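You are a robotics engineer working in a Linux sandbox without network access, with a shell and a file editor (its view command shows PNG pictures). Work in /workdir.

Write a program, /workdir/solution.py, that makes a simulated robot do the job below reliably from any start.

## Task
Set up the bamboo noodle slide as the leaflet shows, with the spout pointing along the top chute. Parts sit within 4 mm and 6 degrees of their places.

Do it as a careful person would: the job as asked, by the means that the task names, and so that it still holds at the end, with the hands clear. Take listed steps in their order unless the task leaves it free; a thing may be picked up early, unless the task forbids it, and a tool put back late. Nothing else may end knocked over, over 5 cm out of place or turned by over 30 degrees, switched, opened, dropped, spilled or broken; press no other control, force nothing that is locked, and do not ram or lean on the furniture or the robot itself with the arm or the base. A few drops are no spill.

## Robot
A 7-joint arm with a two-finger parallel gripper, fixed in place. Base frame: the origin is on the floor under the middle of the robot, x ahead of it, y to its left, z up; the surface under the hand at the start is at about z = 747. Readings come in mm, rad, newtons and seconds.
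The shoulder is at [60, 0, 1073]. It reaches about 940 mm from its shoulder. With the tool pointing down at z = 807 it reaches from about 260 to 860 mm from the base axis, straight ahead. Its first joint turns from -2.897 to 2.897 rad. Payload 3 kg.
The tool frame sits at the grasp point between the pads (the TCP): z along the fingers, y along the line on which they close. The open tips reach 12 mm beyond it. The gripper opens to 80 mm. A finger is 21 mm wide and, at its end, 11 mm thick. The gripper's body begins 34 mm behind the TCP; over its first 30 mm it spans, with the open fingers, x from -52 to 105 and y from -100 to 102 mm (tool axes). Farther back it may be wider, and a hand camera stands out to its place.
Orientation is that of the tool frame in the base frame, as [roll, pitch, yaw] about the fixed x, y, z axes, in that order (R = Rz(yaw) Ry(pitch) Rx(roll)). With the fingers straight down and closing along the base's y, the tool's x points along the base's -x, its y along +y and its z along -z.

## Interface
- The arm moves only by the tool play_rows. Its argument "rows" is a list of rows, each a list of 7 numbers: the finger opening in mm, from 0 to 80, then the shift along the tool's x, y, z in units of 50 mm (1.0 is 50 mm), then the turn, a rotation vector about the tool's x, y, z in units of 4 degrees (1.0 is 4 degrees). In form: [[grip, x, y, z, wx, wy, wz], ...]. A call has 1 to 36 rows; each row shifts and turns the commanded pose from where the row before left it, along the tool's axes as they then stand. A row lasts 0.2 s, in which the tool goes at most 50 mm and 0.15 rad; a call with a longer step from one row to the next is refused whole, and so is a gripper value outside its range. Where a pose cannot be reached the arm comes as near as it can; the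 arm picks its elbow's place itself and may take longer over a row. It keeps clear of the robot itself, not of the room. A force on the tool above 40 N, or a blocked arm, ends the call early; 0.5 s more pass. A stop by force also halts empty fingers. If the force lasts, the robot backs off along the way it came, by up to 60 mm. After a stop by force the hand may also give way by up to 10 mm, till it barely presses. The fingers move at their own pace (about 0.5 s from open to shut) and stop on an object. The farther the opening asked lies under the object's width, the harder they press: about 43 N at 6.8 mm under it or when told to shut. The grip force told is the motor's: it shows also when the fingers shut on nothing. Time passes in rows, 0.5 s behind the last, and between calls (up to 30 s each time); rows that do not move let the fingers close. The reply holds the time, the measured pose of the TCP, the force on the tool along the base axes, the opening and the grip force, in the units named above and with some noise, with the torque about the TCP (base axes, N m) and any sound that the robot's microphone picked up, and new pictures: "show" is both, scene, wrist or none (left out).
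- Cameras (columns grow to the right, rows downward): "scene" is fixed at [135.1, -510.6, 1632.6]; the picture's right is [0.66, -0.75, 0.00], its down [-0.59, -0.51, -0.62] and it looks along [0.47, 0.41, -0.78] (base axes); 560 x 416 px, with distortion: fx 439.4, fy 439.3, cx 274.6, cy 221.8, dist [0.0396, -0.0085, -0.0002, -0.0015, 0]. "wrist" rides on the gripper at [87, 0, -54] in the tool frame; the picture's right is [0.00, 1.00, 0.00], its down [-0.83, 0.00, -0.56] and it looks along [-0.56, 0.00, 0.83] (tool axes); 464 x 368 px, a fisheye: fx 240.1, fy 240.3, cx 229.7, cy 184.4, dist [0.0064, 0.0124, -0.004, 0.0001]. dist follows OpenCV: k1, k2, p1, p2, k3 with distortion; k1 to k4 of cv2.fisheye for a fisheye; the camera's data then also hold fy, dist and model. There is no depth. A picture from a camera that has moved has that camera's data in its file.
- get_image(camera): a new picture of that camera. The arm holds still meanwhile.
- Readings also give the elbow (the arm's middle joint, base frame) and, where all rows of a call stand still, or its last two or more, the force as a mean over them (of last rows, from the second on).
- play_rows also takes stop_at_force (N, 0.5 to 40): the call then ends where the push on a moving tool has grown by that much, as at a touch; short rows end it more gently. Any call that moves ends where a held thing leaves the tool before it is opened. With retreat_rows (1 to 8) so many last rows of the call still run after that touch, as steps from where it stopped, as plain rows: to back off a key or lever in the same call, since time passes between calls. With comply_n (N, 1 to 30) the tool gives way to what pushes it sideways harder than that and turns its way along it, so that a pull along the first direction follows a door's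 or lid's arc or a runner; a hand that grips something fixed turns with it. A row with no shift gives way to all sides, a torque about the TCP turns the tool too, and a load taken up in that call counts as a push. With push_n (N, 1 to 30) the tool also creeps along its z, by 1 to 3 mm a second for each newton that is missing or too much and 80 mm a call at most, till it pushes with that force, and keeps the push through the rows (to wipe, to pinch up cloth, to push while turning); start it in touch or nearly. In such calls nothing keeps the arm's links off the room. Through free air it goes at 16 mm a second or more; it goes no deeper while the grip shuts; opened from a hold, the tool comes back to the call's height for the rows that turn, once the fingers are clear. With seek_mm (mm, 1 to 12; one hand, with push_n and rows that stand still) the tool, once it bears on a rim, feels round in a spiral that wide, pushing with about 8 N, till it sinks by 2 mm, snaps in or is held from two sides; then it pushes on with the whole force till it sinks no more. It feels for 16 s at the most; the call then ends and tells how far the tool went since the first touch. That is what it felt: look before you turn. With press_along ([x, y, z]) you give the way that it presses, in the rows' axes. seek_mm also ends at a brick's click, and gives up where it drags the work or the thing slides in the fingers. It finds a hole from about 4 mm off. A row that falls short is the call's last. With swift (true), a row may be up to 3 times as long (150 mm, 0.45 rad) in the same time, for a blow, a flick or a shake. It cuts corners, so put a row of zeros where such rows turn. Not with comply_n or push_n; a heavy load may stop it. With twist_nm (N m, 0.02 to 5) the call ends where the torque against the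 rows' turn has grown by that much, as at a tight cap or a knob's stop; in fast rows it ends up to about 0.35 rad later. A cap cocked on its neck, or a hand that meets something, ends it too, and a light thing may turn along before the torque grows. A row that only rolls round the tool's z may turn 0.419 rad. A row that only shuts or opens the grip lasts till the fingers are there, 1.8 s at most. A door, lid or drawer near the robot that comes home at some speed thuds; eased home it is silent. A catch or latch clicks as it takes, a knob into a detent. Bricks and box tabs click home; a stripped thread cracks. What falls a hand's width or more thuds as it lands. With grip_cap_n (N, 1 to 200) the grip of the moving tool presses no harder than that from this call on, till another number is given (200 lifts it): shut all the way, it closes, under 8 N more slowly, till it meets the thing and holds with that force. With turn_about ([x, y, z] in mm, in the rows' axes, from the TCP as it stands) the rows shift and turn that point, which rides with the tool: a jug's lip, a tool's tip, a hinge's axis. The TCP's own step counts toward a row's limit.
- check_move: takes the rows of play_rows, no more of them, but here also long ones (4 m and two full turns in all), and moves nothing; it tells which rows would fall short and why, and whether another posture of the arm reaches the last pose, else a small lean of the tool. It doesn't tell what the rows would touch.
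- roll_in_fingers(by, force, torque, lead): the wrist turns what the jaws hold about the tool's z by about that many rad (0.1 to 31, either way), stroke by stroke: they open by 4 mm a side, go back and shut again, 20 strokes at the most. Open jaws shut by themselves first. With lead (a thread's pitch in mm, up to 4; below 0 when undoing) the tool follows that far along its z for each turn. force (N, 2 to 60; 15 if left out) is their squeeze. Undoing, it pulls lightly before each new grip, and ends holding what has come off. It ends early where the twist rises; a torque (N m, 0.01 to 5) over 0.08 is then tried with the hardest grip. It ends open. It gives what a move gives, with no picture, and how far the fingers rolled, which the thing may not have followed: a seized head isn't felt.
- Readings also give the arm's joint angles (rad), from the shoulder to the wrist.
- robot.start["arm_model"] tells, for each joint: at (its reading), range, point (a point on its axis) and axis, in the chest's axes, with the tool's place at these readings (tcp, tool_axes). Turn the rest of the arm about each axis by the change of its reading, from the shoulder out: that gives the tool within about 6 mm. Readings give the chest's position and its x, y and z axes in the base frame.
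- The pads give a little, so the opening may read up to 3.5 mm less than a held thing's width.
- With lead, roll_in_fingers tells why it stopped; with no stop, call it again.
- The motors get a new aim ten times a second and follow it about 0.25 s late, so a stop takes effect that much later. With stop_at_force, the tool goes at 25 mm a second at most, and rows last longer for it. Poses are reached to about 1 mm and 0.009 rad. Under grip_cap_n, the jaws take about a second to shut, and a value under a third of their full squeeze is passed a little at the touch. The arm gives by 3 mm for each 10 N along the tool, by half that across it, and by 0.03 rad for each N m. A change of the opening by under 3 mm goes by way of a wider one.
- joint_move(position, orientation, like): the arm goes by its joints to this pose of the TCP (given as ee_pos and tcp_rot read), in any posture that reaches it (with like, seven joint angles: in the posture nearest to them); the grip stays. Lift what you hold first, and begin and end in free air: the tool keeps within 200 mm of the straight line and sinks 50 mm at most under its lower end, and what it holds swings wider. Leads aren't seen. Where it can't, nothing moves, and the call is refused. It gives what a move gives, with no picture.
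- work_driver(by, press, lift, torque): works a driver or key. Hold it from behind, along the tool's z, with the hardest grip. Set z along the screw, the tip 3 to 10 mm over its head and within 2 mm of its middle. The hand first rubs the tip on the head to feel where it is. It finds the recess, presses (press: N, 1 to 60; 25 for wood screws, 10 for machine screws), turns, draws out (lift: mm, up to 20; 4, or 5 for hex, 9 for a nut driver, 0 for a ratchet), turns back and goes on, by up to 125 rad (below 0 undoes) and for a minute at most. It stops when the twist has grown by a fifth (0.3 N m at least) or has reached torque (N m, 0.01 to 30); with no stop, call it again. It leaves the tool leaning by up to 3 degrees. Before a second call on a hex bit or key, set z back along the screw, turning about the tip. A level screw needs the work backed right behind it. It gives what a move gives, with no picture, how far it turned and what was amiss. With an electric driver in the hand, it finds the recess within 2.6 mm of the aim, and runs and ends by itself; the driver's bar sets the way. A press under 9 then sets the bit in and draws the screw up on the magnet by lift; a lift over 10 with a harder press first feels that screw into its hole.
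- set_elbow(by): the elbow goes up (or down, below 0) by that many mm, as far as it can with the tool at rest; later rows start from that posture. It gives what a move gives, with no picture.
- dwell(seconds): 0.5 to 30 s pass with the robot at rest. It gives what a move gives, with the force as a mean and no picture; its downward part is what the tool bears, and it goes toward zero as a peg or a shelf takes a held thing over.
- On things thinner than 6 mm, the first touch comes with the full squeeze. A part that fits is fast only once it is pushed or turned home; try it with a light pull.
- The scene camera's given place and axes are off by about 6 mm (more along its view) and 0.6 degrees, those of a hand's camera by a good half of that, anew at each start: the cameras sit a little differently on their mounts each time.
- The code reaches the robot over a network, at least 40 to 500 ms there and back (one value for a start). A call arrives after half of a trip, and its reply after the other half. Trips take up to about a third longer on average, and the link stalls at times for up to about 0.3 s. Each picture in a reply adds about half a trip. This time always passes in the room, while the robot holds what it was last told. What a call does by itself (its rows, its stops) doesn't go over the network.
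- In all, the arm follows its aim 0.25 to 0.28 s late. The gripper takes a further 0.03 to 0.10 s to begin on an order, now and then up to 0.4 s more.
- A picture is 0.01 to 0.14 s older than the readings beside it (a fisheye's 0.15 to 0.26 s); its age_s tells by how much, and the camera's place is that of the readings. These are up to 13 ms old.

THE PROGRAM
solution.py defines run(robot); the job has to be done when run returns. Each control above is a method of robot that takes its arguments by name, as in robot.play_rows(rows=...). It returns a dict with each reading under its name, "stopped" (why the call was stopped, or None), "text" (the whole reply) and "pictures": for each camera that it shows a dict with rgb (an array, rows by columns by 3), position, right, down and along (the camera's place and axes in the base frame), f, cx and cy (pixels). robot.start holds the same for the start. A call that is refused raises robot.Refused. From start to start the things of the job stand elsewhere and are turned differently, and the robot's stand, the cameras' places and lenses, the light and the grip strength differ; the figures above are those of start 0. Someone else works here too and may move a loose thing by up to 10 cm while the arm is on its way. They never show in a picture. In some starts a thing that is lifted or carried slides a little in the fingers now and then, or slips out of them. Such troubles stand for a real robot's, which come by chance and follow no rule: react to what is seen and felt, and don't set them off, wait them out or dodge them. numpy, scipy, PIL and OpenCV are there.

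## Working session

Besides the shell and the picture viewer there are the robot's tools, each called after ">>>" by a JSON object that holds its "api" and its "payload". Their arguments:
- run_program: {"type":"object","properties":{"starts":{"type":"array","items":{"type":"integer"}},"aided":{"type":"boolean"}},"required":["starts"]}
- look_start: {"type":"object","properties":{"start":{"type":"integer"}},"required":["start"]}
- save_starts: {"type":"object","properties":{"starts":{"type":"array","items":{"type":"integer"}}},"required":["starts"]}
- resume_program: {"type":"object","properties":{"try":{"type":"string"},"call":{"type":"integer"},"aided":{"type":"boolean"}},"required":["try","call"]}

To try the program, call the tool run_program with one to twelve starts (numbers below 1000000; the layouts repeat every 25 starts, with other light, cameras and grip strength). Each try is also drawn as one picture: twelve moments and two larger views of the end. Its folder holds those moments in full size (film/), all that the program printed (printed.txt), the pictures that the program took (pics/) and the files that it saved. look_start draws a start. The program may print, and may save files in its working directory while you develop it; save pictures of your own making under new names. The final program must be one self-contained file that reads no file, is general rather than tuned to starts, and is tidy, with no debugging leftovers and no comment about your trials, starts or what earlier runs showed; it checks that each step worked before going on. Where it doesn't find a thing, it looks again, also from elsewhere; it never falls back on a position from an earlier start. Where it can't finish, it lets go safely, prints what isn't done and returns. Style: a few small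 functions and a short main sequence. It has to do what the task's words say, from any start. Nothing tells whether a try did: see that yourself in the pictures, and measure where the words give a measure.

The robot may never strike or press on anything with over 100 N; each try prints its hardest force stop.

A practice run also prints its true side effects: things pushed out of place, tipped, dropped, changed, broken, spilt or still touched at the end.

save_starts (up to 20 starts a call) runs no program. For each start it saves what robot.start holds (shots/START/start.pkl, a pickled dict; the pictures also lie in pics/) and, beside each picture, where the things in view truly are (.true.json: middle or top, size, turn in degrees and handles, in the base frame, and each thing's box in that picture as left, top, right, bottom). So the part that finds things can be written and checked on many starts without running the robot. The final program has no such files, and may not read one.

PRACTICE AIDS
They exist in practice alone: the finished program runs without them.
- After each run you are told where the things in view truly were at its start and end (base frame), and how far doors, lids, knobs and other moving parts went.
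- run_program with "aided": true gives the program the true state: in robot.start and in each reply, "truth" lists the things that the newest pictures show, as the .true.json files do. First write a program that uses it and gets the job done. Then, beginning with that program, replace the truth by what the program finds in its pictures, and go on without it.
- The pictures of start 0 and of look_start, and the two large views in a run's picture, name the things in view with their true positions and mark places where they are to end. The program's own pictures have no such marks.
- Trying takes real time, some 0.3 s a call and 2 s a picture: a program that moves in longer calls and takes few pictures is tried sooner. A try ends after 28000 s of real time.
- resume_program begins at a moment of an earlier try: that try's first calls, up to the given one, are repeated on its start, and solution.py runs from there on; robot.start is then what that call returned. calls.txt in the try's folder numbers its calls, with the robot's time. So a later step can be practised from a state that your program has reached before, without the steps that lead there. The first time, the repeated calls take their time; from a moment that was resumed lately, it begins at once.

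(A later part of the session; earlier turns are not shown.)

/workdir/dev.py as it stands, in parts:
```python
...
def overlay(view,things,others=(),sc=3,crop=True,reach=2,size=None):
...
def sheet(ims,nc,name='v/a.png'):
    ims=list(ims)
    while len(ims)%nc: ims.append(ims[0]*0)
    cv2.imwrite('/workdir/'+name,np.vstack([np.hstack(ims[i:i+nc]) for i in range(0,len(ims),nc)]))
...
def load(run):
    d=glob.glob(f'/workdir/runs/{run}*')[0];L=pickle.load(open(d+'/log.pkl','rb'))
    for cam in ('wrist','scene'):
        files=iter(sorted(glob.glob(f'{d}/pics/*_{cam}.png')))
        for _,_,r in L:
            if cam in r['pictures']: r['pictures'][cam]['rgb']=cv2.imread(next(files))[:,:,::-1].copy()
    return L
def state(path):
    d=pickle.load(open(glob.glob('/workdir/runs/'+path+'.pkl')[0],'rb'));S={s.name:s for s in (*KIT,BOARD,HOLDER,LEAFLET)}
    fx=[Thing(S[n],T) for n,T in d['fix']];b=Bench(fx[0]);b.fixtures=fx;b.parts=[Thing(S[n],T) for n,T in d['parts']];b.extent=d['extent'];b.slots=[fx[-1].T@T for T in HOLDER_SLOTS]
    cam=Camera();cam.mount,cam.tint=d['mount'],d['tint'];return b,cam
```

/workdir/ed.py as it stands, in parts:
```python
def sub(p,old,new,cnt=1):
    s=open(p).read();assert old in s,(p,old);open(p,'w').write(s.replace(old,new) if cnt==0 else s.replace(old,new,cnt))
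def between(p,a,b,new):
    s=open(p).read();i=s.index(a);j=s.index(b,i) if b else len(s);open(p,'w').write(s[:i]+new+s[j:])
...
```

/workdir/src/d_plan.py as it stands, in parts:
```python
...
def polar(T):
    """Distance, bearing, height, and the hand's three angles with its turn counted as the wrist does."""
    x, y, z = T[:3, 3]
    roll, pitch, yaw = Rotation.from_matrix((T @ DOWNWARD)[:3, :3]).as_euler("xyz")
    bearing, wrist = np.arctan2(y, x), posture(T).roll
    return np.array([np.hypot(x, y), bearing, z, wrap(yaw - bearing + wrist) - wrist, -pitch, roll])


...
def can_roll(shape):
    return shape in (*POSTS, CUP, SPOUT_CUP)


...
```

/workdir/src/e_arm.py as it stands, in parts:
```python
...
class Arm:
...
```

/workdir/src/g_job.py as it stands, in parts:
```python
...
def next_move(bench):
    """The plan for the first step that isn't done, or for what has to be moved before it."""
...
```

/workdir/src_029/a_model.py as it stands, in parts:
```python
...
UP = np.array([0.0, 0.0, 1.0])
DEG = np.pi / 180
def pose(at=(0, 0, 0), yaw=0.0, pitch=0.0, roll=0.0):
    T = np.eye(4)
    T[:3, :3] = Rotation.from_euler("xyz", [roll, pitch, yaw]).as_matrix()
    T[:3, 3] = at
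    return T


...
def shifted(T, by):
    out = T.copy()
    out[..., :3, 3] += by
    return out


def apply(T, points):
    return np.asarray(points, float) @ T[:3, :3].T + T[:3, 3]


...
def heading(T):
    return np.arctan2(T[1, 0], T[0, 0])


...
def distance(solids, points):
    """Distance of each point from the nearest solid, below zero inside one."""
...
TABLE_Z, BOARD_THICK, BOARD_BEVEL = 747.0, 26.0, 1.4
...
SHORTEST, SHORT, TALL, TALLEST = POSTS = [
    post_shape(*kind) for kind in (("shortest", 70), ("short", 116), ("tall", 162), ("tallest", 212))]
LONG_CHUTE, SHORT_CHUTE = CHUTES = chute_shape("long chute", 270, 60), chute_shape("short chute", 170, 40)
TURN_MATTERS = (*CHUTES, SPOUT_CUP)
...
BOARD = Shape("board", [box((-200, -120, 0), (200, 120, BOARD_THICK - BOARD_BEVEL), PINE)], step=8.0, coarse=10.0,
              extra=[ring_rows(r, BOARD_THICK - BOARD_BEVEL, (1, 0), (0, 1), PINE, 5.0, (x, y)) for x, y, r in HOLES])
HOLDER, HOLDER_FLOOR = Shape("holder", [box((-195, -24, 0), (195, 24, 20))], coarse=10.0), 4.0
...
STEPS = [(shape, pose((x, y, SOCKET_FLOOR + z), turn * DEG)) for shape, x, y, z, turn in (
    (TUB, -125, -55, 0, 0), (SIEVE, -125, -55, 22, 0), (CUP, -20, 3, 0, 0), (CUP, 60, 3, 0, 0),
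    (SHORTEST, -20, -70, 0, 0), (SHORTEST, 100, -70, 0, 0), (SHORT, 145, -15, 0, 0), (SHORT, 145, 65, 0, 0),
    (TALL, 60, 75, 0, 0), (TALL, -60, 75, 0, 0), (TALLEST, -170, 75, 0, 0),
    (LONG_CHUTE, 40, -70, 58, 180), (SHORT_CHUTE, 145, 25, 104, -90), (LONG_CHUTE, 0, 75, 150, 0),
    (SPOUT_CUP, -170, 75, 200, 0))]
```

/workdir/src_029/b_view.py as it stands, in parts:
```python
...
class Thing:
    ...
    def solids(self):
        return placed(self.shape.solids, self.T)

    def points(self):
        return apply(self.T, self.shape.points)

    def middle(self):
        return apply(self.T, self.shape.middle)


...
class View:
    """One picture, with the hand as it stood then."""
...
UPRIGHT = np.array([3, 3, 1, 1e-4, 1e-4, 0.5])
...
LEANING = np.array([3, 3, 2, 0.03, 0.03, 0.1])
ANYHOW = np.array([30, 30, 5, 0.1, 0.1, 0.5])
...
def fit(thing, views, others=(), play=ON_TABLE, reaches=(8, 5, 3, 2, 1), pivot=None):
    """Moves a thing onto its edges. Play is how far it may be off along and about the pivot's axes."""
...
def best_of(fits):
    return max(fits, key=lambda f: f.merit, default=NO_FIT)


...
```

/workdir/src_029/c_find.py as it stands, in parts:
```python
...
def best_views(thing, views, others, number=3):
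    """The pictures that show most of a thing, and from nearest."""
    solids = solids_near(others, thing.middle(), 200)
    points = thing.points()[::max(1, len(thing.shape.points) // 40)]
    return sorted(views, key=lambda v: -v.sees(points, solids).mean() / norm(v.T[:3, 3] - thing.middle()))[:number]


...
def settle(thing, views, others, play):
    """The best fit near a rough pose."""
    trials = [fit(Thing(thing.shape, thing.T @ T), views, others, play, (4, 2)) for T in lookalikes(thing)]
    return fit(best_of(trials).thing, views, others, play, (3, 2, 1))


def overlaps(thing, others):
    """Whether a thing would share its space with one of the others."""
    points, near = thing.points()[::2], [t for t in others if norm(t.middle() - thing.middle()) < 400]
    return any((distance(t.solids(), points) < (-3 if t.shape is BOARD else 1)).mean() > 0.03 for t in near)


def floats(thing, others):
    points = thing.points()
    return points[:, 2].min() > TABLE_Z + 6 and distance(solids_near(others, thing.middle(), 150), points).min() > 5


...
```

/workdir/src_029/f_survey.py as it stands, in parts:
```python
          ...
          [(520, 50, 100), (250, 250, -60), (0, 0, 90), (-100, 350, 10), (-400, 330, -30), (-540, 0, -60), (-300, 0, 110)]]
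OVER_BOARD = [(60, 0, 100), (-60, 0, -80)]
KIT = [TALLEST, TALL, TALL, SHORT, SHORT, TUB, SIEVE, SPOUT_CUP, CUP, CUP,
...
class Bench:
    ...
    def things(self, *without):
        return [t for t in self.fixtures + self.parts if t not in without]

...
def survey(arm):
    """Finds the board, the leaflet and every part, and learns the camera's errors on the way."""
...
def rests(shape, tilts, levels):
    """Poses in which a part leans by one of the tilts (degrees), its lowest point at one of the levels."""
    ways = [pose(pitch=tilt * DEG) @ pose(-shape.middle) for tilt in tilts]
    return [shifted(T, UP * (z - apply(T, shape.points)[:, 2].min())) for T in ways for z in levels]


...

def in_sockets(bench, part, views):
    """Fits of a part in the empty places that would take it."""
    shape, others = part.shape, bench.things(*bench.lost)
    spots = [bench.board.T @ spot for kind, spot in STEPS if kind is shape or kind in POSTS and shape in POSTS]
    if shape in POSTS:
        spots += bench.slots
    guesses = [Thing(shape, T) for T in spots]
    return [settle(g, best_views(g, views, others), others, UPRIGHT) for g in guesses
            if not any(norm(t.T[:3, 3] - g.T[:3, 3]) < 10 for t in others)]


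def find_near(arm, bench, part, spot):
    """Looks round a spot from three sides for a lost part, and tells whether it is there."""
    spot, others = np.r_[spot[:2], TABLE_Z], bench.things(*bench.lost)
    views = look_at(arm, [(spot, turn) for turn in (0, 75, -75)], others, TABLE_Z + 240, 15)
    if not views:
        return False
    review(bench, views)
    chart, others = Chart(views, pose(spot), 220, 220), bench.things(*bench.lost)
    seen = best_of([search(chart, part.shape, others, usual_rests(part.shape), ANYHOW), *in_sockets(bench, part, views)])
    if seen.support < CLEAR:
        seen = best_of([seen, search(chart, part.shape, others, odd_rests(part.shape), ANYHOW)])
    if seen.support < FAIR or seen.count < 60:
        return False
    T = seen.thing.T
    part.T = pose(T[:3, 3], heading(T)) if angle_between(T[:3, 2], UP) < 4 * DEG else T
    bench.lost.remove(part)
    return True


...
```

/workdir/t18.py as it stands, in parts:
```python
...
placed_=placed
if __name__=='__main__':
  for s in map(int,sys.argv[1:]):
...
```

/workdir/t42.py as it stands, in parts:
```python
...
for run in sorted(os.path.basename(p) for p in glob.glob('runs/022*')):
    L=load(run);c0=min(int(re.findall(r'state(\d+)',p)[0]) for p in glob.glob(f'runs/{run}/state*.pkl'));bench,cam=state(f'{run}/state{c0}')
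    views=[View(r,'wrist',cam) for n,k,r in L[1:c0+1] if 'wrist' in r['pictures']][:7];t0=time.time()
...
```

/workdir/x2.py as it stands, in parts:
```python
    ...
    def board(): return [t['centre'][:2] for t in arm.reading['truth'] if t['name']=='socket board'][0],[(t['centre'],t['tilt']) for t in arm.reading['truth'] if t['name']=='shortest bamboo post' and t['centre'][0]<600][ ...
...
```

View /workdir/v/a.png

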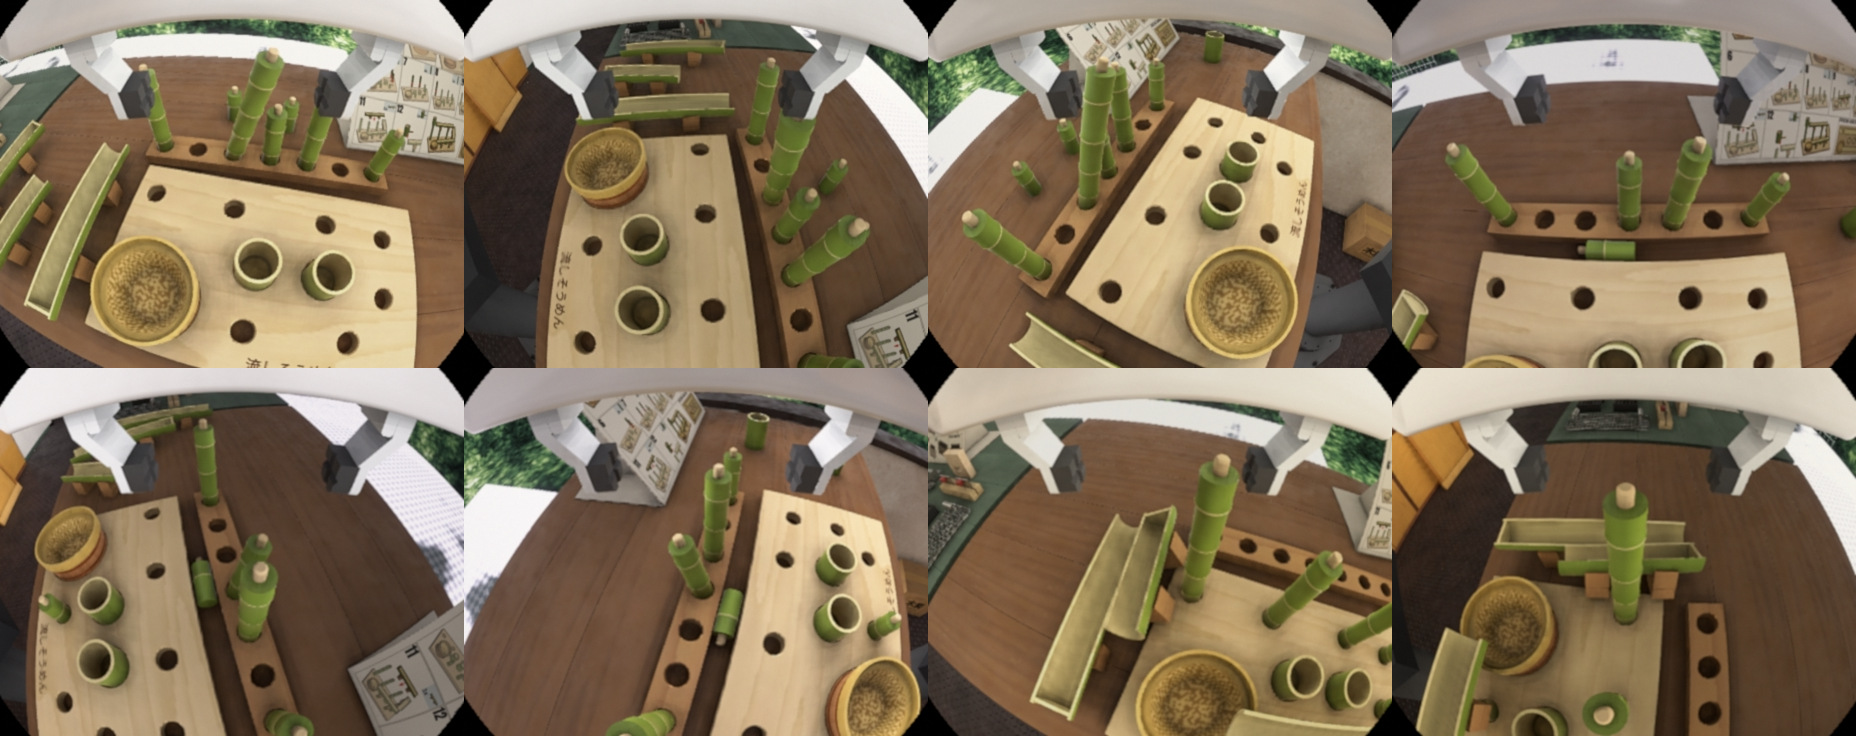

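```bash
cd /workdir; cat > e2.py <<'EOF'
from ed import *
between(F,'def in_sockets(','def find_near(','''def in_sockets(bench, part, views):
    """Fits of a part in the empty places that would take it. In the holder's wide slots a post may lean."""
    shape, others = part.shape, bench.things(*bench.lost)
    spots = [(bench.board.T @ spot, [np.eye(4)], UPRIGHT) for kind, spot in STEPS
             if kind is shape or kind in POSTS and shape in POSTS]
    if shape in POSTS:
        spots += [(slot, LEANS_IN_SLOT, LEANING) for slot in bench.slots]
    for T, leans, play in spots:
        if all(norm(t.T[:3, 3] - T[:3, 3]) > 10 or t.shape is HOLDER for t in others):
            near = best_views(Thing(shape, T), views, others)
            rough = best_of(fit(Thing(shape, T @ lean), near, others, play, (8, 5, 3)) for lean in leans)
            yield settle(rough.thing, near, others, play)


''')
sub(F,'''OVER_BOARD = [''','''LEANS_IN_SLOT = [pose(yaw=yaw * DEG, pitch=lean * DEG)
                 for lean, step in ((0, 360), (6, 60), (11, 24)) for yaw in range(0, 360, step)]
OVER_BOARD = [''')
EOF
cat ed.py; python e2.py; sed -n '/^def in_sockets/,/^def find_near/p' src/f_survey.py
cat > t56.py <<'EOF'
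# replay find_near offline: run state views name
from dev import *
def replay(run,st,ks,name,near=None,extra_lost=()):
    L=load(run);bench,cam=state(f'{run}/state{st}')
    views=[View(L[k][2],'wrist',cam) for k in ks]
    c=[t for t in bench.parts if t.shape.name==name]
    part=c[0] if near is None else min(c,key=lambda t:norm(apply(inv(bench.board.T),t.T[:3,3])-near))
    bench.lost=[part]
    globals()['look_at']=lambda *a,**k:views
    t=time.time();r=find_near(None,bench,part,part.middle())
    print(run,name,r,apply(inv(bench.board.T),part.T[:3,3]),'tilt',np.degrees(np.arccos(part.T[2,2])).round(1),'lost',[t.shape.name for t in bench.lost],round(time.time()-t,1),'s')
    f=fit(part,views,bench.things(part),LEANING,(2,1));print(f.support,f.count)
    return bench,part,views
if __name__=='__main__':
    ims=[]
    for a in [('029_start108',170,(172,174,176),'tallest post'),('029_start106',119,(121,123,125),'short post',(-9,175,4)),('029_start112',307,(309,311,313),'short chute')]:
        bench,part,views=replay(*a)
        ims+=[overlay(v,[part],bench.things(),size=(420,330)) for v in views]
        if not bench.lost:
            t=time.time();m=next_move(bench);print('next',m.part.shape.name,m.gap,np.degrees(polar(m.pick)[3:]),apply(inv(bench.board.T),m.target[:3,3]),time.time()-t)
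    sheet(ims,3)
EOF
python t56.py
```

```text
def sub(p,old,new,cnt=1):
    s=open(p).read();assert old in s,(p,old);open(p,'w').write(s.replace(old,new) if cnt==0 else s.replace(old,new,cnt))
def between(p,a,b,new):
    s=open(p).read();i=s.index(a);j=s.index(b,i) if b else len(s);open(p,'w').write(s[:i]+new+s[j:])
A,B,C,D,E,F,G=('/workdir/src/'+n+'.py' for n in ('a_model','b_view','c_find','d_plan','e_arm','f_survey','g_job'))
def in_sockets(bench, part, views):
    """Fits of a part in the empty places that would take it. In the holder's wide slots a post may lean."""
    shape, others = part.shape, bench.things(*bench.lost)
    spots = [(bench.board.T @ spot, [np.eye(4)], UPRIGHT) for kind, spot in STEPS
             if kind is shape or kind in POSTS and shape in POSTS]
    if shape in POSTS:
        spots += [(slot, LEANS_IN_SLOT, LEANING) for slot in bench.slots]
    for T, leans, play in spots:
        if all(norm(t.T[:3, 3] - T[:3, 3]) > 10 or t.shape is HOLDER for t in others):
            near = best_views(Thing(shape, T), views, others)
            rough = best_of(fit(Thing(shape, T @ lean), near, others, play, (8, 5, 3)) for lean in leans)
            yield settle(rough.thing, near, others, play)


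def find_near(arm, bench, part, spot):Traceback (most recent call last):
  File "/workdir/t56.py", line 17, in <module>
    bench,part,views=replay(*a)
                     ~~~~~~^^^^
  File "/workdir/t56.py", line 10, in replay
    t=time.time();r=find_near(None,bench,part,part.middle())
                    ~~~~~~~~~^^^^^^^^^^^^^^^^^^^^^^^^^^^^^^^
  File "/workdir/src/f_survey.py", line 200, in find_near
    views = look_at(arm, [(spot, turn) for turn in (0, 75, -75)], others, TABLE_Z + 240, 15)
  File "/workdir/src/f_survey.py", line 77, in look_at
    arm.opening = 80.0
    ^^^^^^^^^^^
AttributeError: 'NoneType' object has no attribute 'opening' and no __dict__ for setting new attributes
```

```bash
cd /workdir; sed -i "s/globals()\['look_at'\]=/import dev;dev.look_at=/" t56.py; python t56.py
```

```text
029_start108 tallest post False [-59.16  68.15  94.64] tilt 0.8 lost ['tallest post'] 72.5 s
0.028388817357789843 351
029_start106 short post True [ -8.48 175.01   5.79] tilt 12.7 lost [] 45.1 s
0.6227873410474987 426
next short post 15.817499838088356 [107.36  -9.1   12.63] [480. -40.   0.] 0.6559927463531494
029_start112 short chute False [-207.26   74.26  242.78] tilt 0.1 lost ['short chute'] 30.0 s
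0.05536528999777935 41
```

View /workdir/v/a.png

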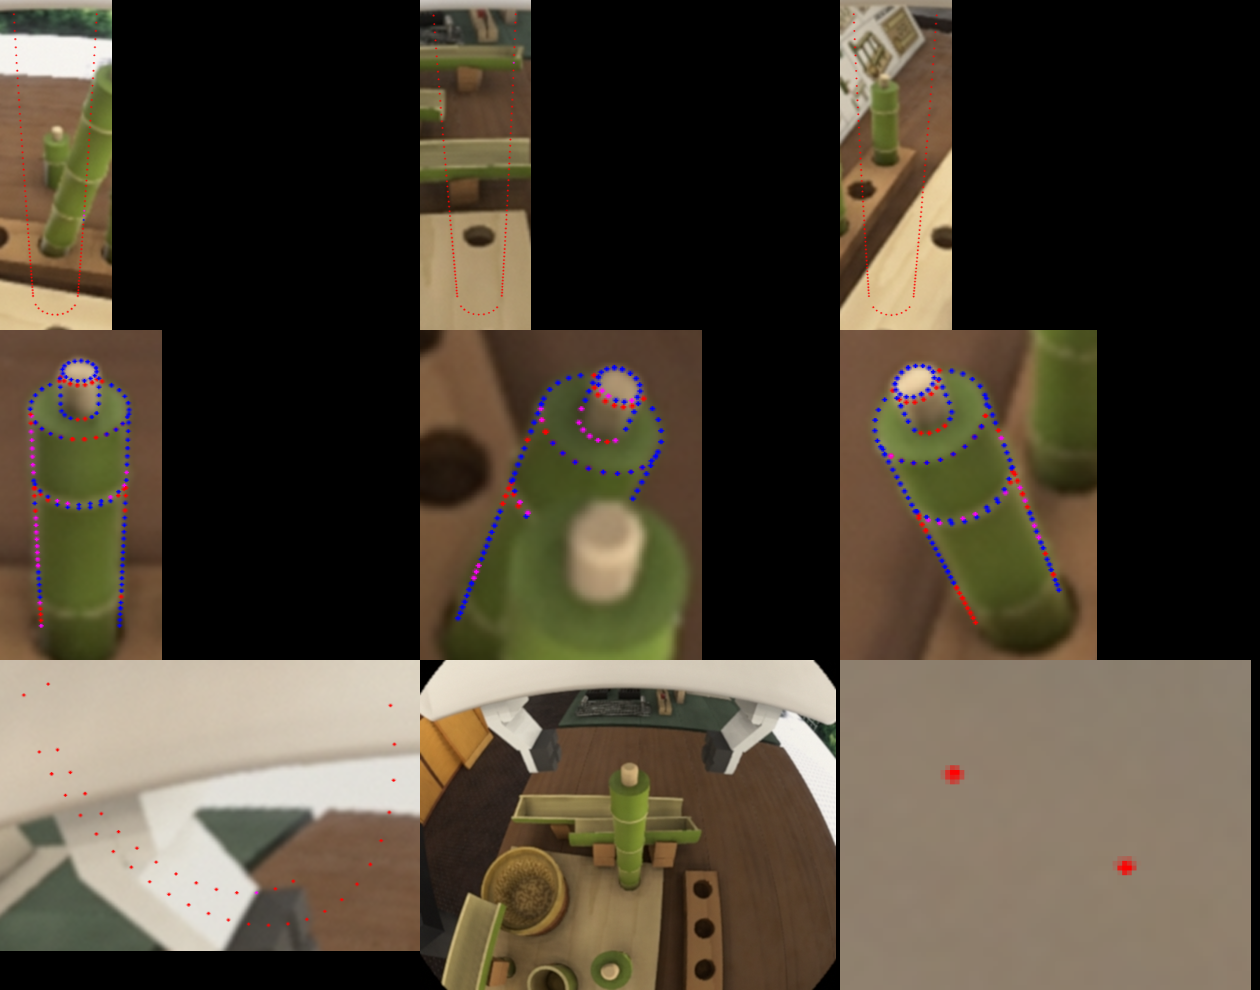

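```bash
cd /workdir; cat > t57.py <<'EOF'
from dev import *
run='029_start108';L=load(run);bench,cam=state(f'{run}/state170');views=[View(L[k][2],'wrist',cam) for k in (172,174,176)]
part=[t for t in bench.parts if t.shape is TALLEST][0];bench.lost=[part]
t=time.time();R=list(in_sockets(bench,part,views));print(time.time()-t)
for f in R: print(apply(inv(bench.board.T),f.thing.T[:3,3]),round(f.support,2),f.count,np.degrees(np.arccos(f.thing.T[2,2])).round(1))
f=best_of(R)
g=fit(f.thing,views,bench.things(part),ANYHOW,(8,5,3,2,1));print(apply(inv(bench.board.T),g.thing.T[:3,3]),g.support,g.count,np.degrees(np.arccos(g.thing.T[2,2])).round(1))
sheet([overlay(v,[x.thing],bench.things(part),size=(420,500)) for x in (f,g) for v in views],3)
EOF
python t57.py
```

```text
10.300142049789429
[-19.75 -72.67   6.52] 0.03 474 0.0
[104.03 -68.76   9.38] 0.02 369 0.0
[145. -15.   8.] 0.02 108 0.0
[144.33  65.64   7.85] 0.04 268 0.0
[62.03 71.35 10.08] 0.15 496 0.0
[-59.65  79.64   6.86] 0.06 660 0.0
[-175.85   74.79    8.73] 0.06 524 0.0
[-154.92  154.69   -1.06] 0.11 641 2.8
[-78.36 170.06   4.93] 0.16 550 11.9
[ 93.73 168.12   2.82] 0.07 615 9.0
[-79.79 170.8    6.94] 0.3435962736258734 605 15.2
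```

View /workdir/v/a.png

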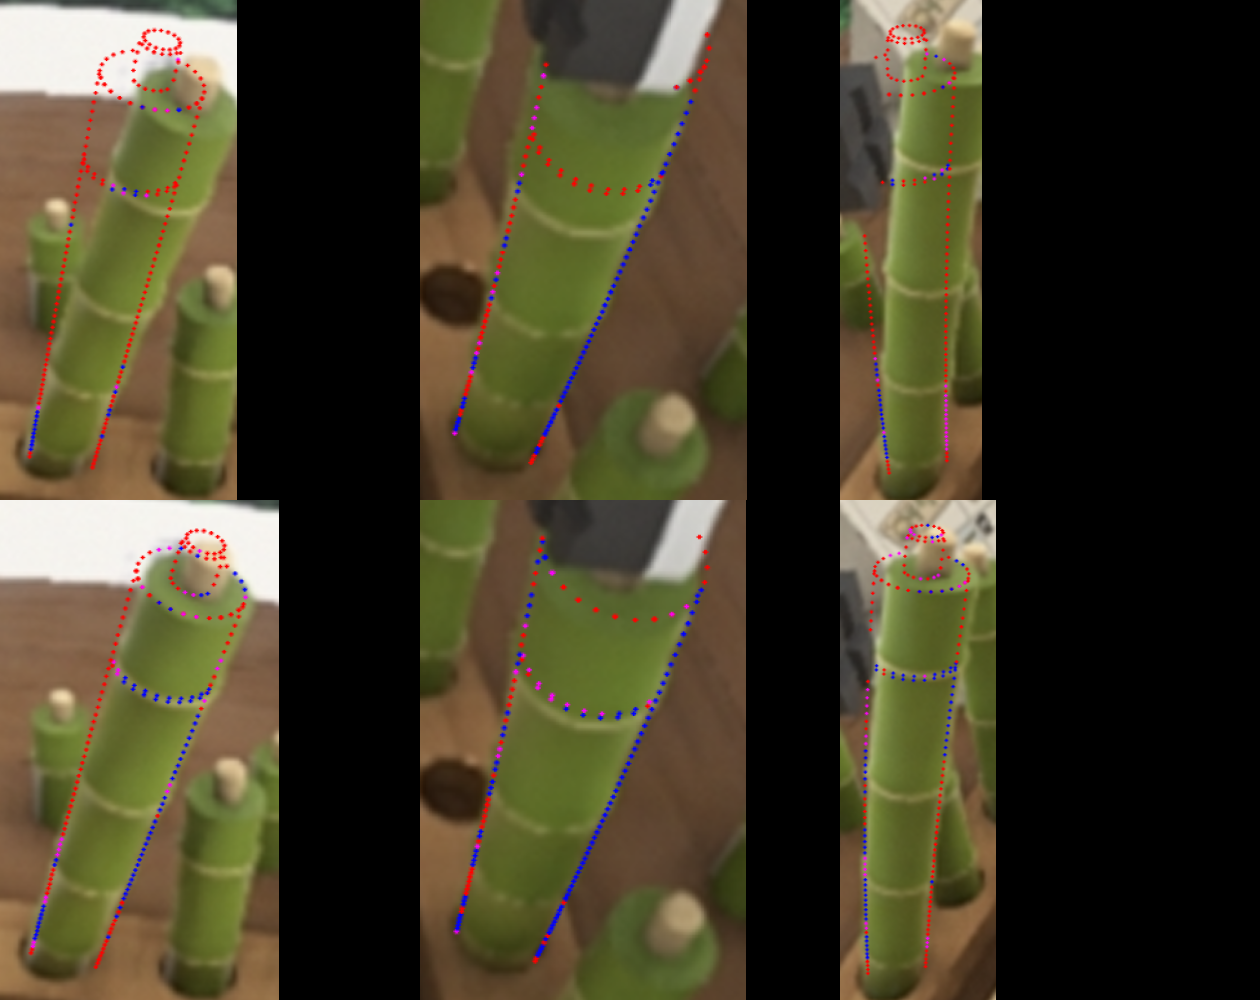

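```bash
cd /workdir; cat > e2.py <<'EOF'
from ed import *
sub(F,"((0, 360), (6, 60), (11, 24))","((0, 360), (7, 60), (14, 20))")
sub(F,"(slot, LEANS_IN_SLOT, LEANING)","(slot, LEANS_IN_SLOT, ANYHOW)")
sub(F,"""near, others, play, (8, 5, 3)) for lean in leans)
            yield settle(rough.thing, near, others, play)""","""near, others, play, (8, 4)) for lean in leans)
            yield fit(rough.thing, near, others, play, (8, 6, 5, 4, 3, 2, 1))""")
sub(F,"others, TABLE_Z + 240, 15)","others, TABLE_Z + max(240, part.shape.height + 70), 15)")
EOF
python e2.py; python t57.py
```

```text
10.322657346725464
[-19.85 -72.68   6.69] 0.03 473 0.0
[105.05 -69.83   9.87] 0.03 365 0.0
[145. -15.   8.] 0.02 108 0.0
[144.07  66.34   7.76] 0.04 268 0.0
[63.79 71.49  9.6 ] 0.12 484 0.0
[-58.98  79.43   4.83] 0.07 654 0.0
[-176.52   75.07    8.4 ] 0.07 525 0.0
[-161.14  151.49   -5.39] 0.12 605 5.4
[-81.84 172.4    7.46] 0.54 616 16.9
[108.96 171.74   2.81] 0.09 635 13.5
[-81.85 172.39   7.45] 0.5514142275632727 616 16.9
```

View /workdir/v/a.png

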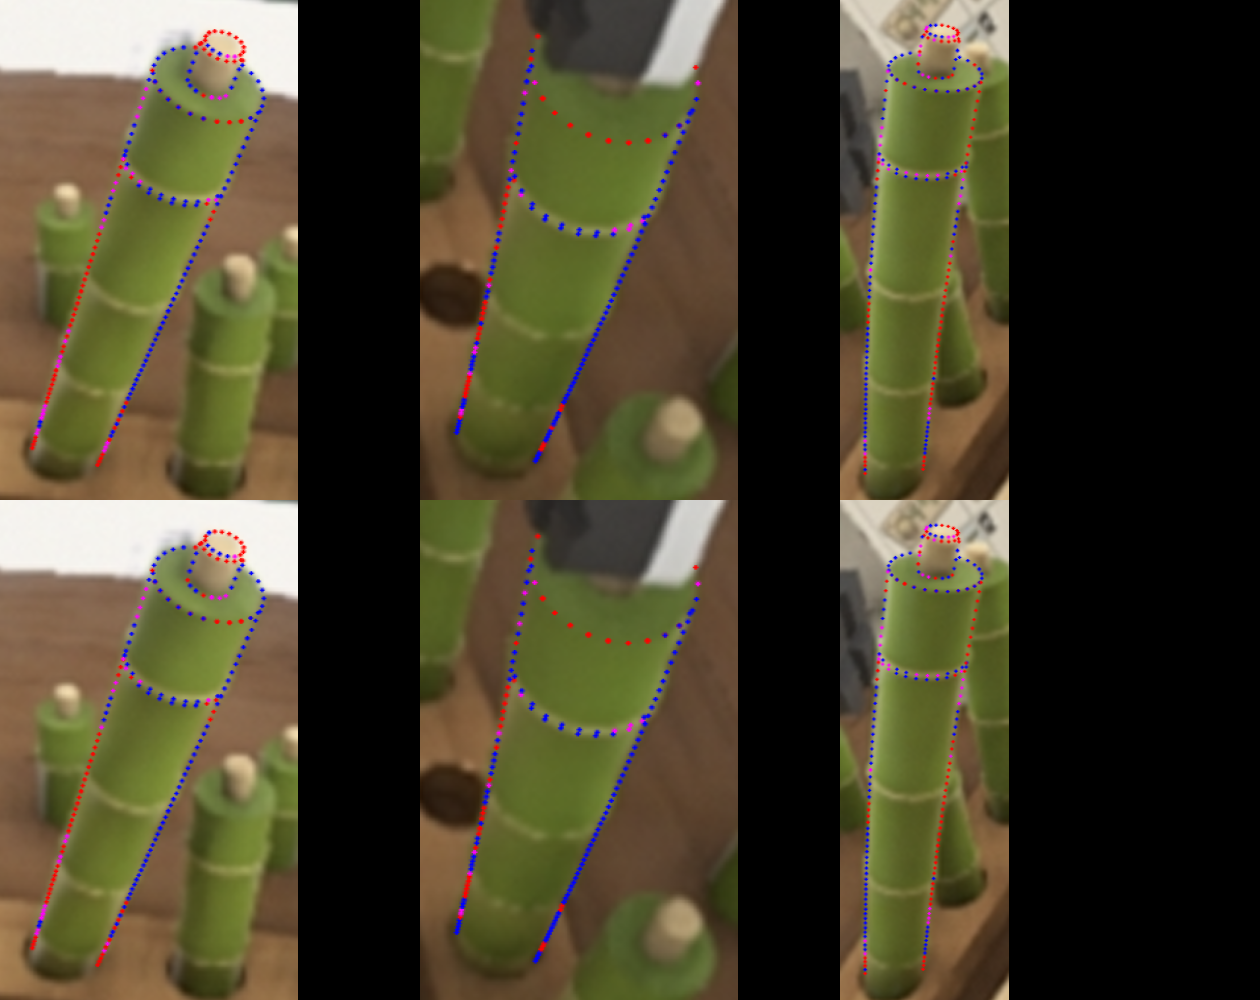

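```bash
cd /workdir; python - <<'EOF'
from ed import *
sub(F,"((0, 360), (7, 60), (14, 20))","((0, 360), (8, 60), (16, 20))")
EOF
for d in runs/02[0-9]_*; do [ -f $d/trace.txt ] && grep -H -E "^(DROP|FIND).*chute|left the tool" $d/trace.txt | grep -v "^.*:  #" | grep -B1 -E "FIND.*chute" | cut -c1-150; done | head -80; ls runs | tail -50
```

```text
runs/020_start15/trace.txt:FIND long chute found [-552   82   -1] est-true [-1.4  0.1 -0.3] tilt 0.0/0 yaw -0.3
runs/020_start15/trace.txt:DROP long chute 9 of 24 foot height 242
runs/020_start15/trace.txt:FIND long chute found [-484  104   -1] est-true [-1.8  0.9 -0.3] tilt 0.0/0 yaw -0.8
runs/022_start42/trace.txt:FIND #233 long chute found [-466  144    0] 
runs/022_start42/trace.txt:FIND #239 long chute found [-467  144   -1] 
runs/022_start44/trace.txt:MISHAP stopped in row 12: the held thing left the tool; the commanded pose is now the measured one (last fit 1.01/201)
runs/022_start44/trace.txt:FIND #270 long chute found [-267   58   -1] 
runs/023_start26/trace.txt:MISHAP stopped in row 2: the held thing left the tool; the commanded pose is now the measured one (last fit 0.86/165)
runs/023_start26/trace.txt:FIND #242 short chute found [-315   95   -1] 
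runs/023_start30/trace.txt:MISHAP stopped in row 11: the held thing left the tool; the commanded pose is now the measured one (last fit 1.01/204)
runs/023_start30/trace.txt:FIND #262 long chute found [-280   -3   -1] 
runs/023_start35/trace.txt:MISHAP stopped in row 4: the held thing left the tool; the commanded pose is now the measured one (last fit 1.01/166)
runs/023_start35/trace.txt:FIND #256 short chute found [-444   79   -1] 
runs/028_start101/trace.txt:FIND #236 short chute found [-333   32   -1] 
runs/028_start105/trace.txt:MISHAP stopped in row 1: the held thing left the tool; the commanded pose is now the measured one (last fit 0.99/215)
runs/028_start105/trace.txt:FIND #222 short chute found [-336   12   -1] 
runs/028_start107/trace.txt:FIND #227 long chute found [-479    0    0] 
runs/028_start122/trace.txt:MISHAP stopped in row 10: the held thing left the tool; the commanded pose is now the measured one (last fit 0.95/215)
runs/028_start122/trace.txt:FIND #234 short chute found [-546   78   -1] 
runs/029_start102/trace.txt:DROP short chute 33 of 33 foot height 193
runs/029_start102/trace.txt:FIND #314 short chute found [145  26 111] 
runs/029_start102/trace.txt:DROP long chute 9 of 20 foot height 242
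runs/029_start102/trace.txt:FIND #331 long chute found [-283  108   -1] 
runs/029_start112/trace.txt:DROP short chute 12 of 24 foot height 243
runs/029_start112/trace.txt:FIND #313 short chute lost [] [-207   74  243] 
runs/029_start112/trace.txt:FIND #335 short chute lost [] [-208   75  243] 
runs/029_start112/trace.txt:FIND #355 short chute lost [] [-208   75  243] 
runs/029_start118/trace.txt:DROP long chute 10 of 25 foot height 168
runs/029_start118/trace.txt:FIND #281 long chute lost [] [-362 -136  168] 
runs/029_start118/trace.txt:FIND #303 long chute lost [] [-362 -135  168] 
runs/029_start118/trace.txt:FIND #323 long chute lost [] [-363 -135  168] 
020_start12
020_start13
020_start15
020_start16
020_start20
020_start22
020_start23
020_start3
021_start12
021_start13
021_start17
021_start18
021_start20
021_start22
021_start23
021_start3
022_start28
022_start32
022_start34
022_start42
022_start44
022_start45
022_start48
022_start49
023_start26
023_start27
023_start29
023_start30
023_start35
023_start38
023_start39
023_start46
023_start47
028_start101
028_start105
028_start107
028_start111
028_start114
028_start122
028_start148
028_start153
028_start161
029_start100
029_start102
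029_start106
029_start108
029_start112
029_start115
029_start116
029_start118
```

```bash
cd /workdir; for d in runs/02[2389]_*; do awk -v d=$d '/^CARRY/{c=$0} /^MISHAP/{ if ($0 !~ /on purpose/) print d, substr(c,1,50), "|", substr($0,8,50)}' $d/trace.txt; done
```

```text
runs/022_start34 CARRY #31 sieve [297  80   0] to [-125  -55   30]  | the sieve isn't where it was (last fit 0.06/263)
runs/022_start42 CARRY #227 long chute [-467  144    0] to [ 40 -70 | the long chute isn't where it was (last fit 0.26/1
runs/022_start42 CARRY #233 long chute [-466  144    0] to [ 40 -70 | the long chute isn't where it was (last fit 0.23/1
runs/022_start44 CARRY #99 tallest post [-80 187   4] to [400 160   | stopped in row 1: the held thing left the tool; th
runs/022_start44 CARRY #256 long chute [-260   43    0] to [  0  75 | stopped in row 12: the held thing left the tool; t
runs/022_start45 CARRY #188 tallest post [401 -41   0] to [-170   7 | stopped in row 9: the held thing left the tool; th
runs/022_start45 CARRY #202 tallest post [410 -10  13] lying to [26 | the tallest post can't be seen in the fingers (las
runs/022_start45 CARRY #202 tallest post [410 -10  13] lying to [26 | the tallest post can't be seen in the fingers (las
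runs/023_start26 CARRY #48 dipping cup [487 143   0] to [-20   3    | stopped in row 2: the held thing left the tool; th
runs/023_start26 CARRY #234 short chute [-328   31    0] to [-440   | the short chute isn't where it was (last fit 0.02/
runs/023_start30 CARRY #36 sieve [314 101   0] to [-125  -55   30]  | the sieve isn't between the fingers (last fit 0.89
runs/023_start30 CARRY #136 short post [200 200   4] to [145 -15    | stopped in row 7: the held thing left the tool; th
runs/023_start30 CARRY #247 long chute [-244   38    0] to [  0  75 | stopped in row 11: the held thing left the tool; t
runs/023_start35 CARRY #243 short chute [-438   77    0] to [145  2 | stopped in row 4: the held thing left the tool; th
runs/028_start101 CARRY #210 short chute [-328   32    0] to [-440   | stopped in row 3: the force on the tool changed by
runs/028_start105 CARRY #48 dipping cup [363 222   0] to [-20   3    | stopped in row 7: the held thing left the tool; th
runs/028_start105 CARRY #208 short chute [-350    5    0] to [145  2 | stopped in row 1: the held thing left the tool; th
runs/028_start107 CARRY #199 long chute [-475  -14    0] to [ 40 -70 | stopped in row 14: the force on the tool changed b
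runs/028_start122 CARRY #220 short chute [-503   82    0] to [145  2 | stopped in row 10: the held thing left the tool; t
runs/028_start161 CARRY #49 dipping cup [431  42   0] to [-20   3    | the dipping cup isn't where it was (last fit 0.02/
runs/028_start161 CARRY #182 tallest post [360   0   0] to [-170   7 | stopped in row 15: the held thing left the tool; t
runs/029_start100 CARRY #57 sieve [278  87   0] to [-125  -55   30]  | the sieve isn't where it was (last fit 0.14/277)
runs/029_start100 CARRY #253 shortest post [ 10 -27  37] lying to [- | stopped in row 3: the force on the tool changed by
runs/029_start100 CARRY #287 shortest post [ 13 -30  39] lying to [- | the shortest post isn't where it was (last fit 0.0
runs/029_start102 CARRY #65 dipping cup [ 226 -129   24] lying to [3 | the dipping cup doesn't stand as planned (last fit
runs/029_start102 CARRY #345 spout cup [281 202   0] to [-170   75   | stopped in row 4: the held thing left the tool; th
runs/029_start108 CARRY #39 tub [285 -57   0] to [-125  -55    8] ga | stopped in row 8: the held thing left the tool; th
runs/029_start108 CARRY #96 dipping cup [526  71   0] to [-20   3    | stopped in row 10: the held thing left the tool; t
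runs/029_start108 CARRY #162 tallest post [-81 170   4] to [360   0  | stopped in row 7: the held thing left the tool; th
runs/029_start112 CARRY #50 dipping cup [316 100   0] to [-20   3    | the dipping cup isn't where it was (last fit 0.02/
runs/029_start115 CARRY #66 dipping cup [425  69   0] to [-20   3    | stopped in row 9: the held thing left the tool; th
runs/029_start116 CARRY #172 shortest post [-70 273  14] lying to [3 | stopped in row 8: the held thing left the tool; th
```

```bash
cd /workdir; cat > e2.py <<'EOF'
from ed import *
between(F,'def rests(','def in_sockets(','''def rests(shape, levels, tilts, rolls=()):
    """Poses in which a part is tilted or rolled by one of the angles (degrees), its lowest point at one of the levels."""
    ways = [pose(pitch=tilt * DEG) for tilt in tilts] + [pose(roll=roll * DEG) for roll in rolls]
    ways = [T @ pose(-shape.middle) for T in ways]
    return [shifted(T, UP * (z - apply(T, shape.points)[:, 2].min())) for T in ways for z in levels]


def usual_rests(shape):
    return rests(shape, [0, BOARD_THICK], [0, 90] if can_roll(shape) else [0])


def odd_rests(shape):
    """A fallen part may lean on something or lie on top of it."""
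    levels = [2, 16, 32, 50]
    if shape in CHUTES:
        return rests(shape, levels, [-22, -10, 0, 10, 22], [-40, -20, 20, 40])
    return rests(shape, levels, [0, 20, 45, 68, 80, 90, 100, 112, 180] if can_roll(shape) else [0, 14, 28, 42])


''')
EOF
python e2.py; grep -n "rests(" *.py src/*.py | grep -v "^solution" | cut -c1-120; python t56.py
```

```text
e2.py:2:between(F,'def rests(','def in_sockets(','''def rests(shape, levels, tilts, rolls=()):
e2.py:9:def usual_rests(shape):
e2.py:10:    return rests(shape, [0, BOARD_THICK], [0, 90] if can_roll(shape) else [0])
e2.py:13:def odd_rests(shape):
e2.py:17:        return rests(shape, levels, [-22, -10, 0, 10, 22], [-40, -20, 20, 40])
e2.py:18:    return rests(shape, levels, [0, 20, 45, 68, 80, 90, 100, 112, 180] if can_roll(shape) else [0, 14, 28, 42])
mc1.py:12:        at=p[:2]+rng.normal(0,45+n/4,2);T=pose((*at,747),rng.uniform(0,7))@rests(part.shape,[90],[0])[0]
t23.py:7:        p=Thing(shape,pose((r,0,747),turn*DEG)@rests(shape,[90],[0])[0]);m=plan(p,pose((r,0,747)),[far])
t27.py:5:    rest=rests(part.shape,[90],[0])[0];S=free_spots(bench,part,rest);print(len(S))
src/f_survey.py:165:def rests(shape, levels, tilts, rolls=()):
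src/f_survey.py:172:def usual_rests(shape):
src/f_survey.py:173:    return rests(shape, [0, BOARD_THICK], [0, 90] if can_roll(shape) else [0])
src/f_survey.py:176:def odd_rests(shape):
src/f_survey.py:180:        return rests(shape, levels, [-22, -10, 0, 10, 22], [-40, -20, 20, 40])
src/f_survey.py:181:    return rests(shape, levels, [0, 20, 45, 68, 80, 90, 100, 112, 180] if can_roll(shape) else [0, 1
src/f_survey.py:206:    seen = best_of([search(chart, part.shape, others, usual_rests(part.shape), ANYHOW), *in_sockets(
src/f_survey.py:208:        seen = best_of([seen, search(chart, part.shape, others, odd_rests(part.shape), ANYHOW)])
src/f_survey.py:225:        guess = search(whole_chart(bench.board, views), part.shape, bench.things(*bench.lost), usual
029_start108 tallest post True [-82.73 172.44   7.45] tilt 16.9 lost [] 67.1 s
0.5450259980822565 616
next tallest post 30.0 [-12.26  11.02  12.87] [360.   0.   0.] 1.6660478115081787
029_start106 short post True [ -8.34 174.85   5.85] tilt 12.9 lost [] 44.7 s
0.6127724203003663 426
next short post 15.124938624986212 [108.54  -8.89  12.68] [480. -40.   0.] 0.7462584972381592
029_start112 short chute False [-207.26   74.26  242.78] tilt 0.1 lost ['short chute'] 49.2 s
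0.05536528999777935 41
```

View /workdir/v/a.png

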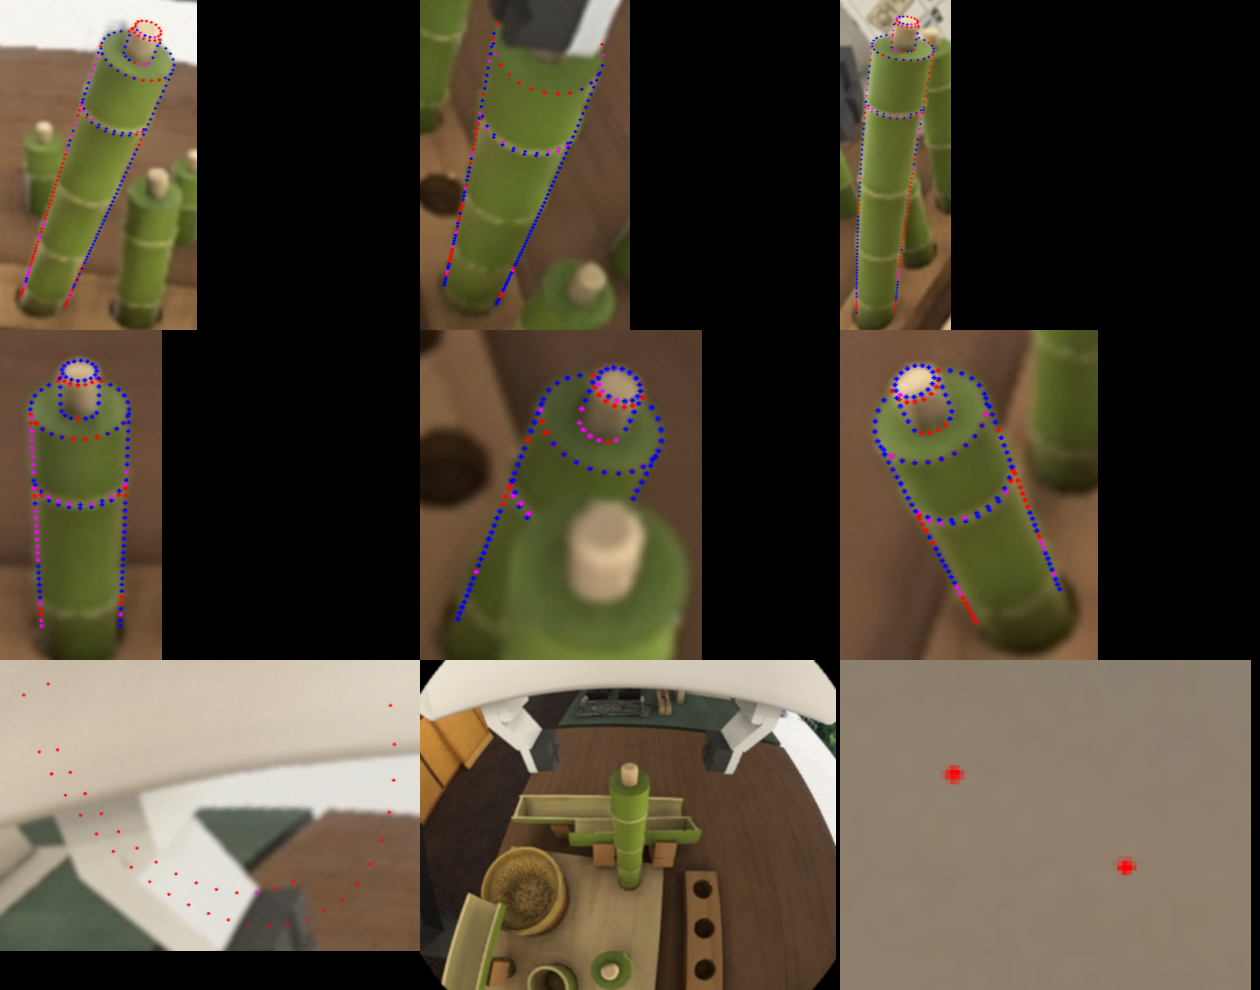

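```bash
cd /workdir; cat > t57.py <<'EOF'
from dev import *
run='029_start112';L=load(run);bench,cam=state(f'{run}/state307');views=[View(L[k][2],'wrist',cam) for k in (309,311,313)]
part=[t for t in bench.parts if t.shape is SHORT_CHUTE][0];bench.lost=[part];others=bench.things(part)
for t in bench.parts:
    if t.shape is LONG_CHUTE: print(apply(inv(bench.board.T),t.T[:3,3]),np.degrees(heading(t.T)-heading(bench.board.T)))
R=[]
for x,z,roll,yaw in product((-230,-215),(20,),(-25,25,-40,40),(90,-90)):
  for y in (40,60,80):
    g=Thing(SHORT_CHUTE,bench.board.T@pose((x,y,z+26),yaw*DEG,0,roll*DEG)@pose(-SHORT_CHUTE.middle))
    R.append(fit(g,views,others,ANYHOW,(10,8,5,3,2)))
f=best_of(R);f=settle(f.thing,views,others,ANYHOW)
Tb=inv(bench.board.T)@f.thing.T
print(f.support,f.count,Tb[:3,3],np.degrees(Rotation.from_matrix(Tb[:3,:3]).as_euler('xyz')),overlaps(f.thing,others),floats(f.thing,others),f.thing.points()[:,2].min()-747)
for t in others: 
    if overlaps(f.thing,[t]): print('overlaps',t.shape.name,(distance(t.solids(),f.thing.points())<1).mean(),distance(t.solids(),f.thing.points()).min())
sheet([overlay(v,[f.thing],others,size=(520,500)) for v in views],3)
part.T=f.thing.T;bench.lost=[]
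m=next_move(bench);print('next',m.part.shape.name,m.gap,np.degrees(polar(m.pick)[3:]),apply(inv(bench.board.T),m.target[:3,3]))
EOF
python t57.py
```

```text
[-268.04   14.68   -0.01] 95.25308845437343
[ 40. -70.  66.] 180.0
0.8608017848121121 602 [-208.31   75.67   19.99] [ 31.21  -3.76 -83.09] True False 3.529065686181525
overlaps long chute 0.048826291079812206 -1.866909010543793
next short chute 15.555645670593654 [164.83   3.76  31.21] [400.  40.   0.]
```

View /workdir/v/a.png

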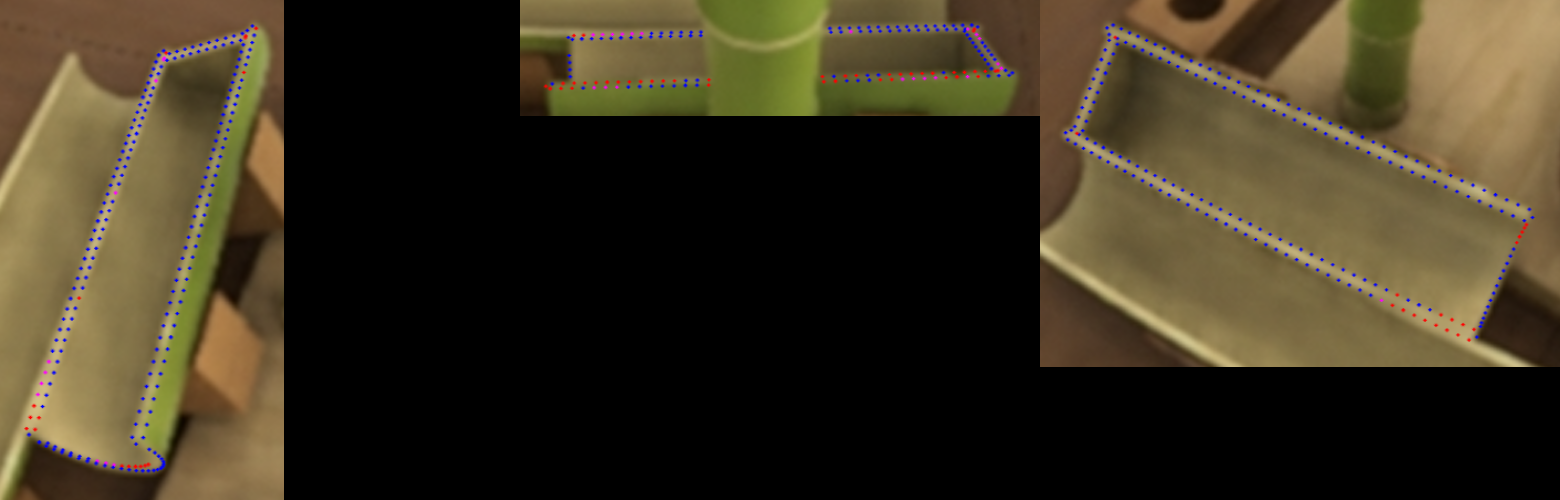

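```bash
cd /workdir; python - <<'EOF'
from ed import *
sub(C,"""    return any((distance(t.solids(), points) < (-3 if t.shape is BOARD else 1)).mean() > 0.03 for t in near)""",
"""    return any((distance(t.solids(), points) < (-3 if t.shape is BOARD else 0)).mean() > 0.05 for t in near)""")
EOF
cat > t58.py <<'EOF'
# replay the survey on logged pictures and compare with the saved state
from dev import *
import dev
class R:
    def __init__(s,L): s.start=L[0][2]
for d in sys.argv[1:]:
    run=os.path.basename(d);L=load(run);k0=min(int(f.split('state')[-1][:-4]) for f in glob.glob(f'runs/{run}/state*.pkl'))
    ref,_=state(f'{run}/state{k0}');pics=iter([r for _,_,r in L[1:k0+1] if 'wrist' in r['pictures']])
    arm=Arm(R(L));dev.look_at=lambda arm,spots,*a,**k:[View(next(pics),'wrist',arm.camera) for s in spots]
    t=time.time()
    try: b=survey(arm)
    except Exception as e: print(run,'FAIL',repr(e));continue
    err=[min(norm(p.T[:3,3]-q.T[:3,3]) for q in ref.parts if q.shape is p.shape) for p in b.parts]
    print(run,round(max(err),2),round(time.time()-t),flush=True)
EOF
export OMP_NUM_THREADS=1; (python t58.py runs/028_* > o1.txt &  python t58.py runs/023_* > o2.txt; wait); cat o1.txt o2.txt; python t56.py | tail -3
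```

```text
028_start101 0.0 50
028_start105 0.0 51
028_start107 0.0 56
028_start111 0.0 54
028_start114 0.0 49
028_start122 0.0 48
028_start148 0.0 49
028_start153 0.0 50
028_start161 0.0 49
023_start26 0.02 50
023_start27 0.03 52
023_start29 0.0 56
023_start30 0.0 53
023_start35 0.03 51
023_start38 0.02 48
023_start39 0.11 50
023_start46 0.01 53
023_start47 0.03 50
Still running in the background as job /tmp/bash_jobs.1000/727d2c527647 (pid 5305).
```

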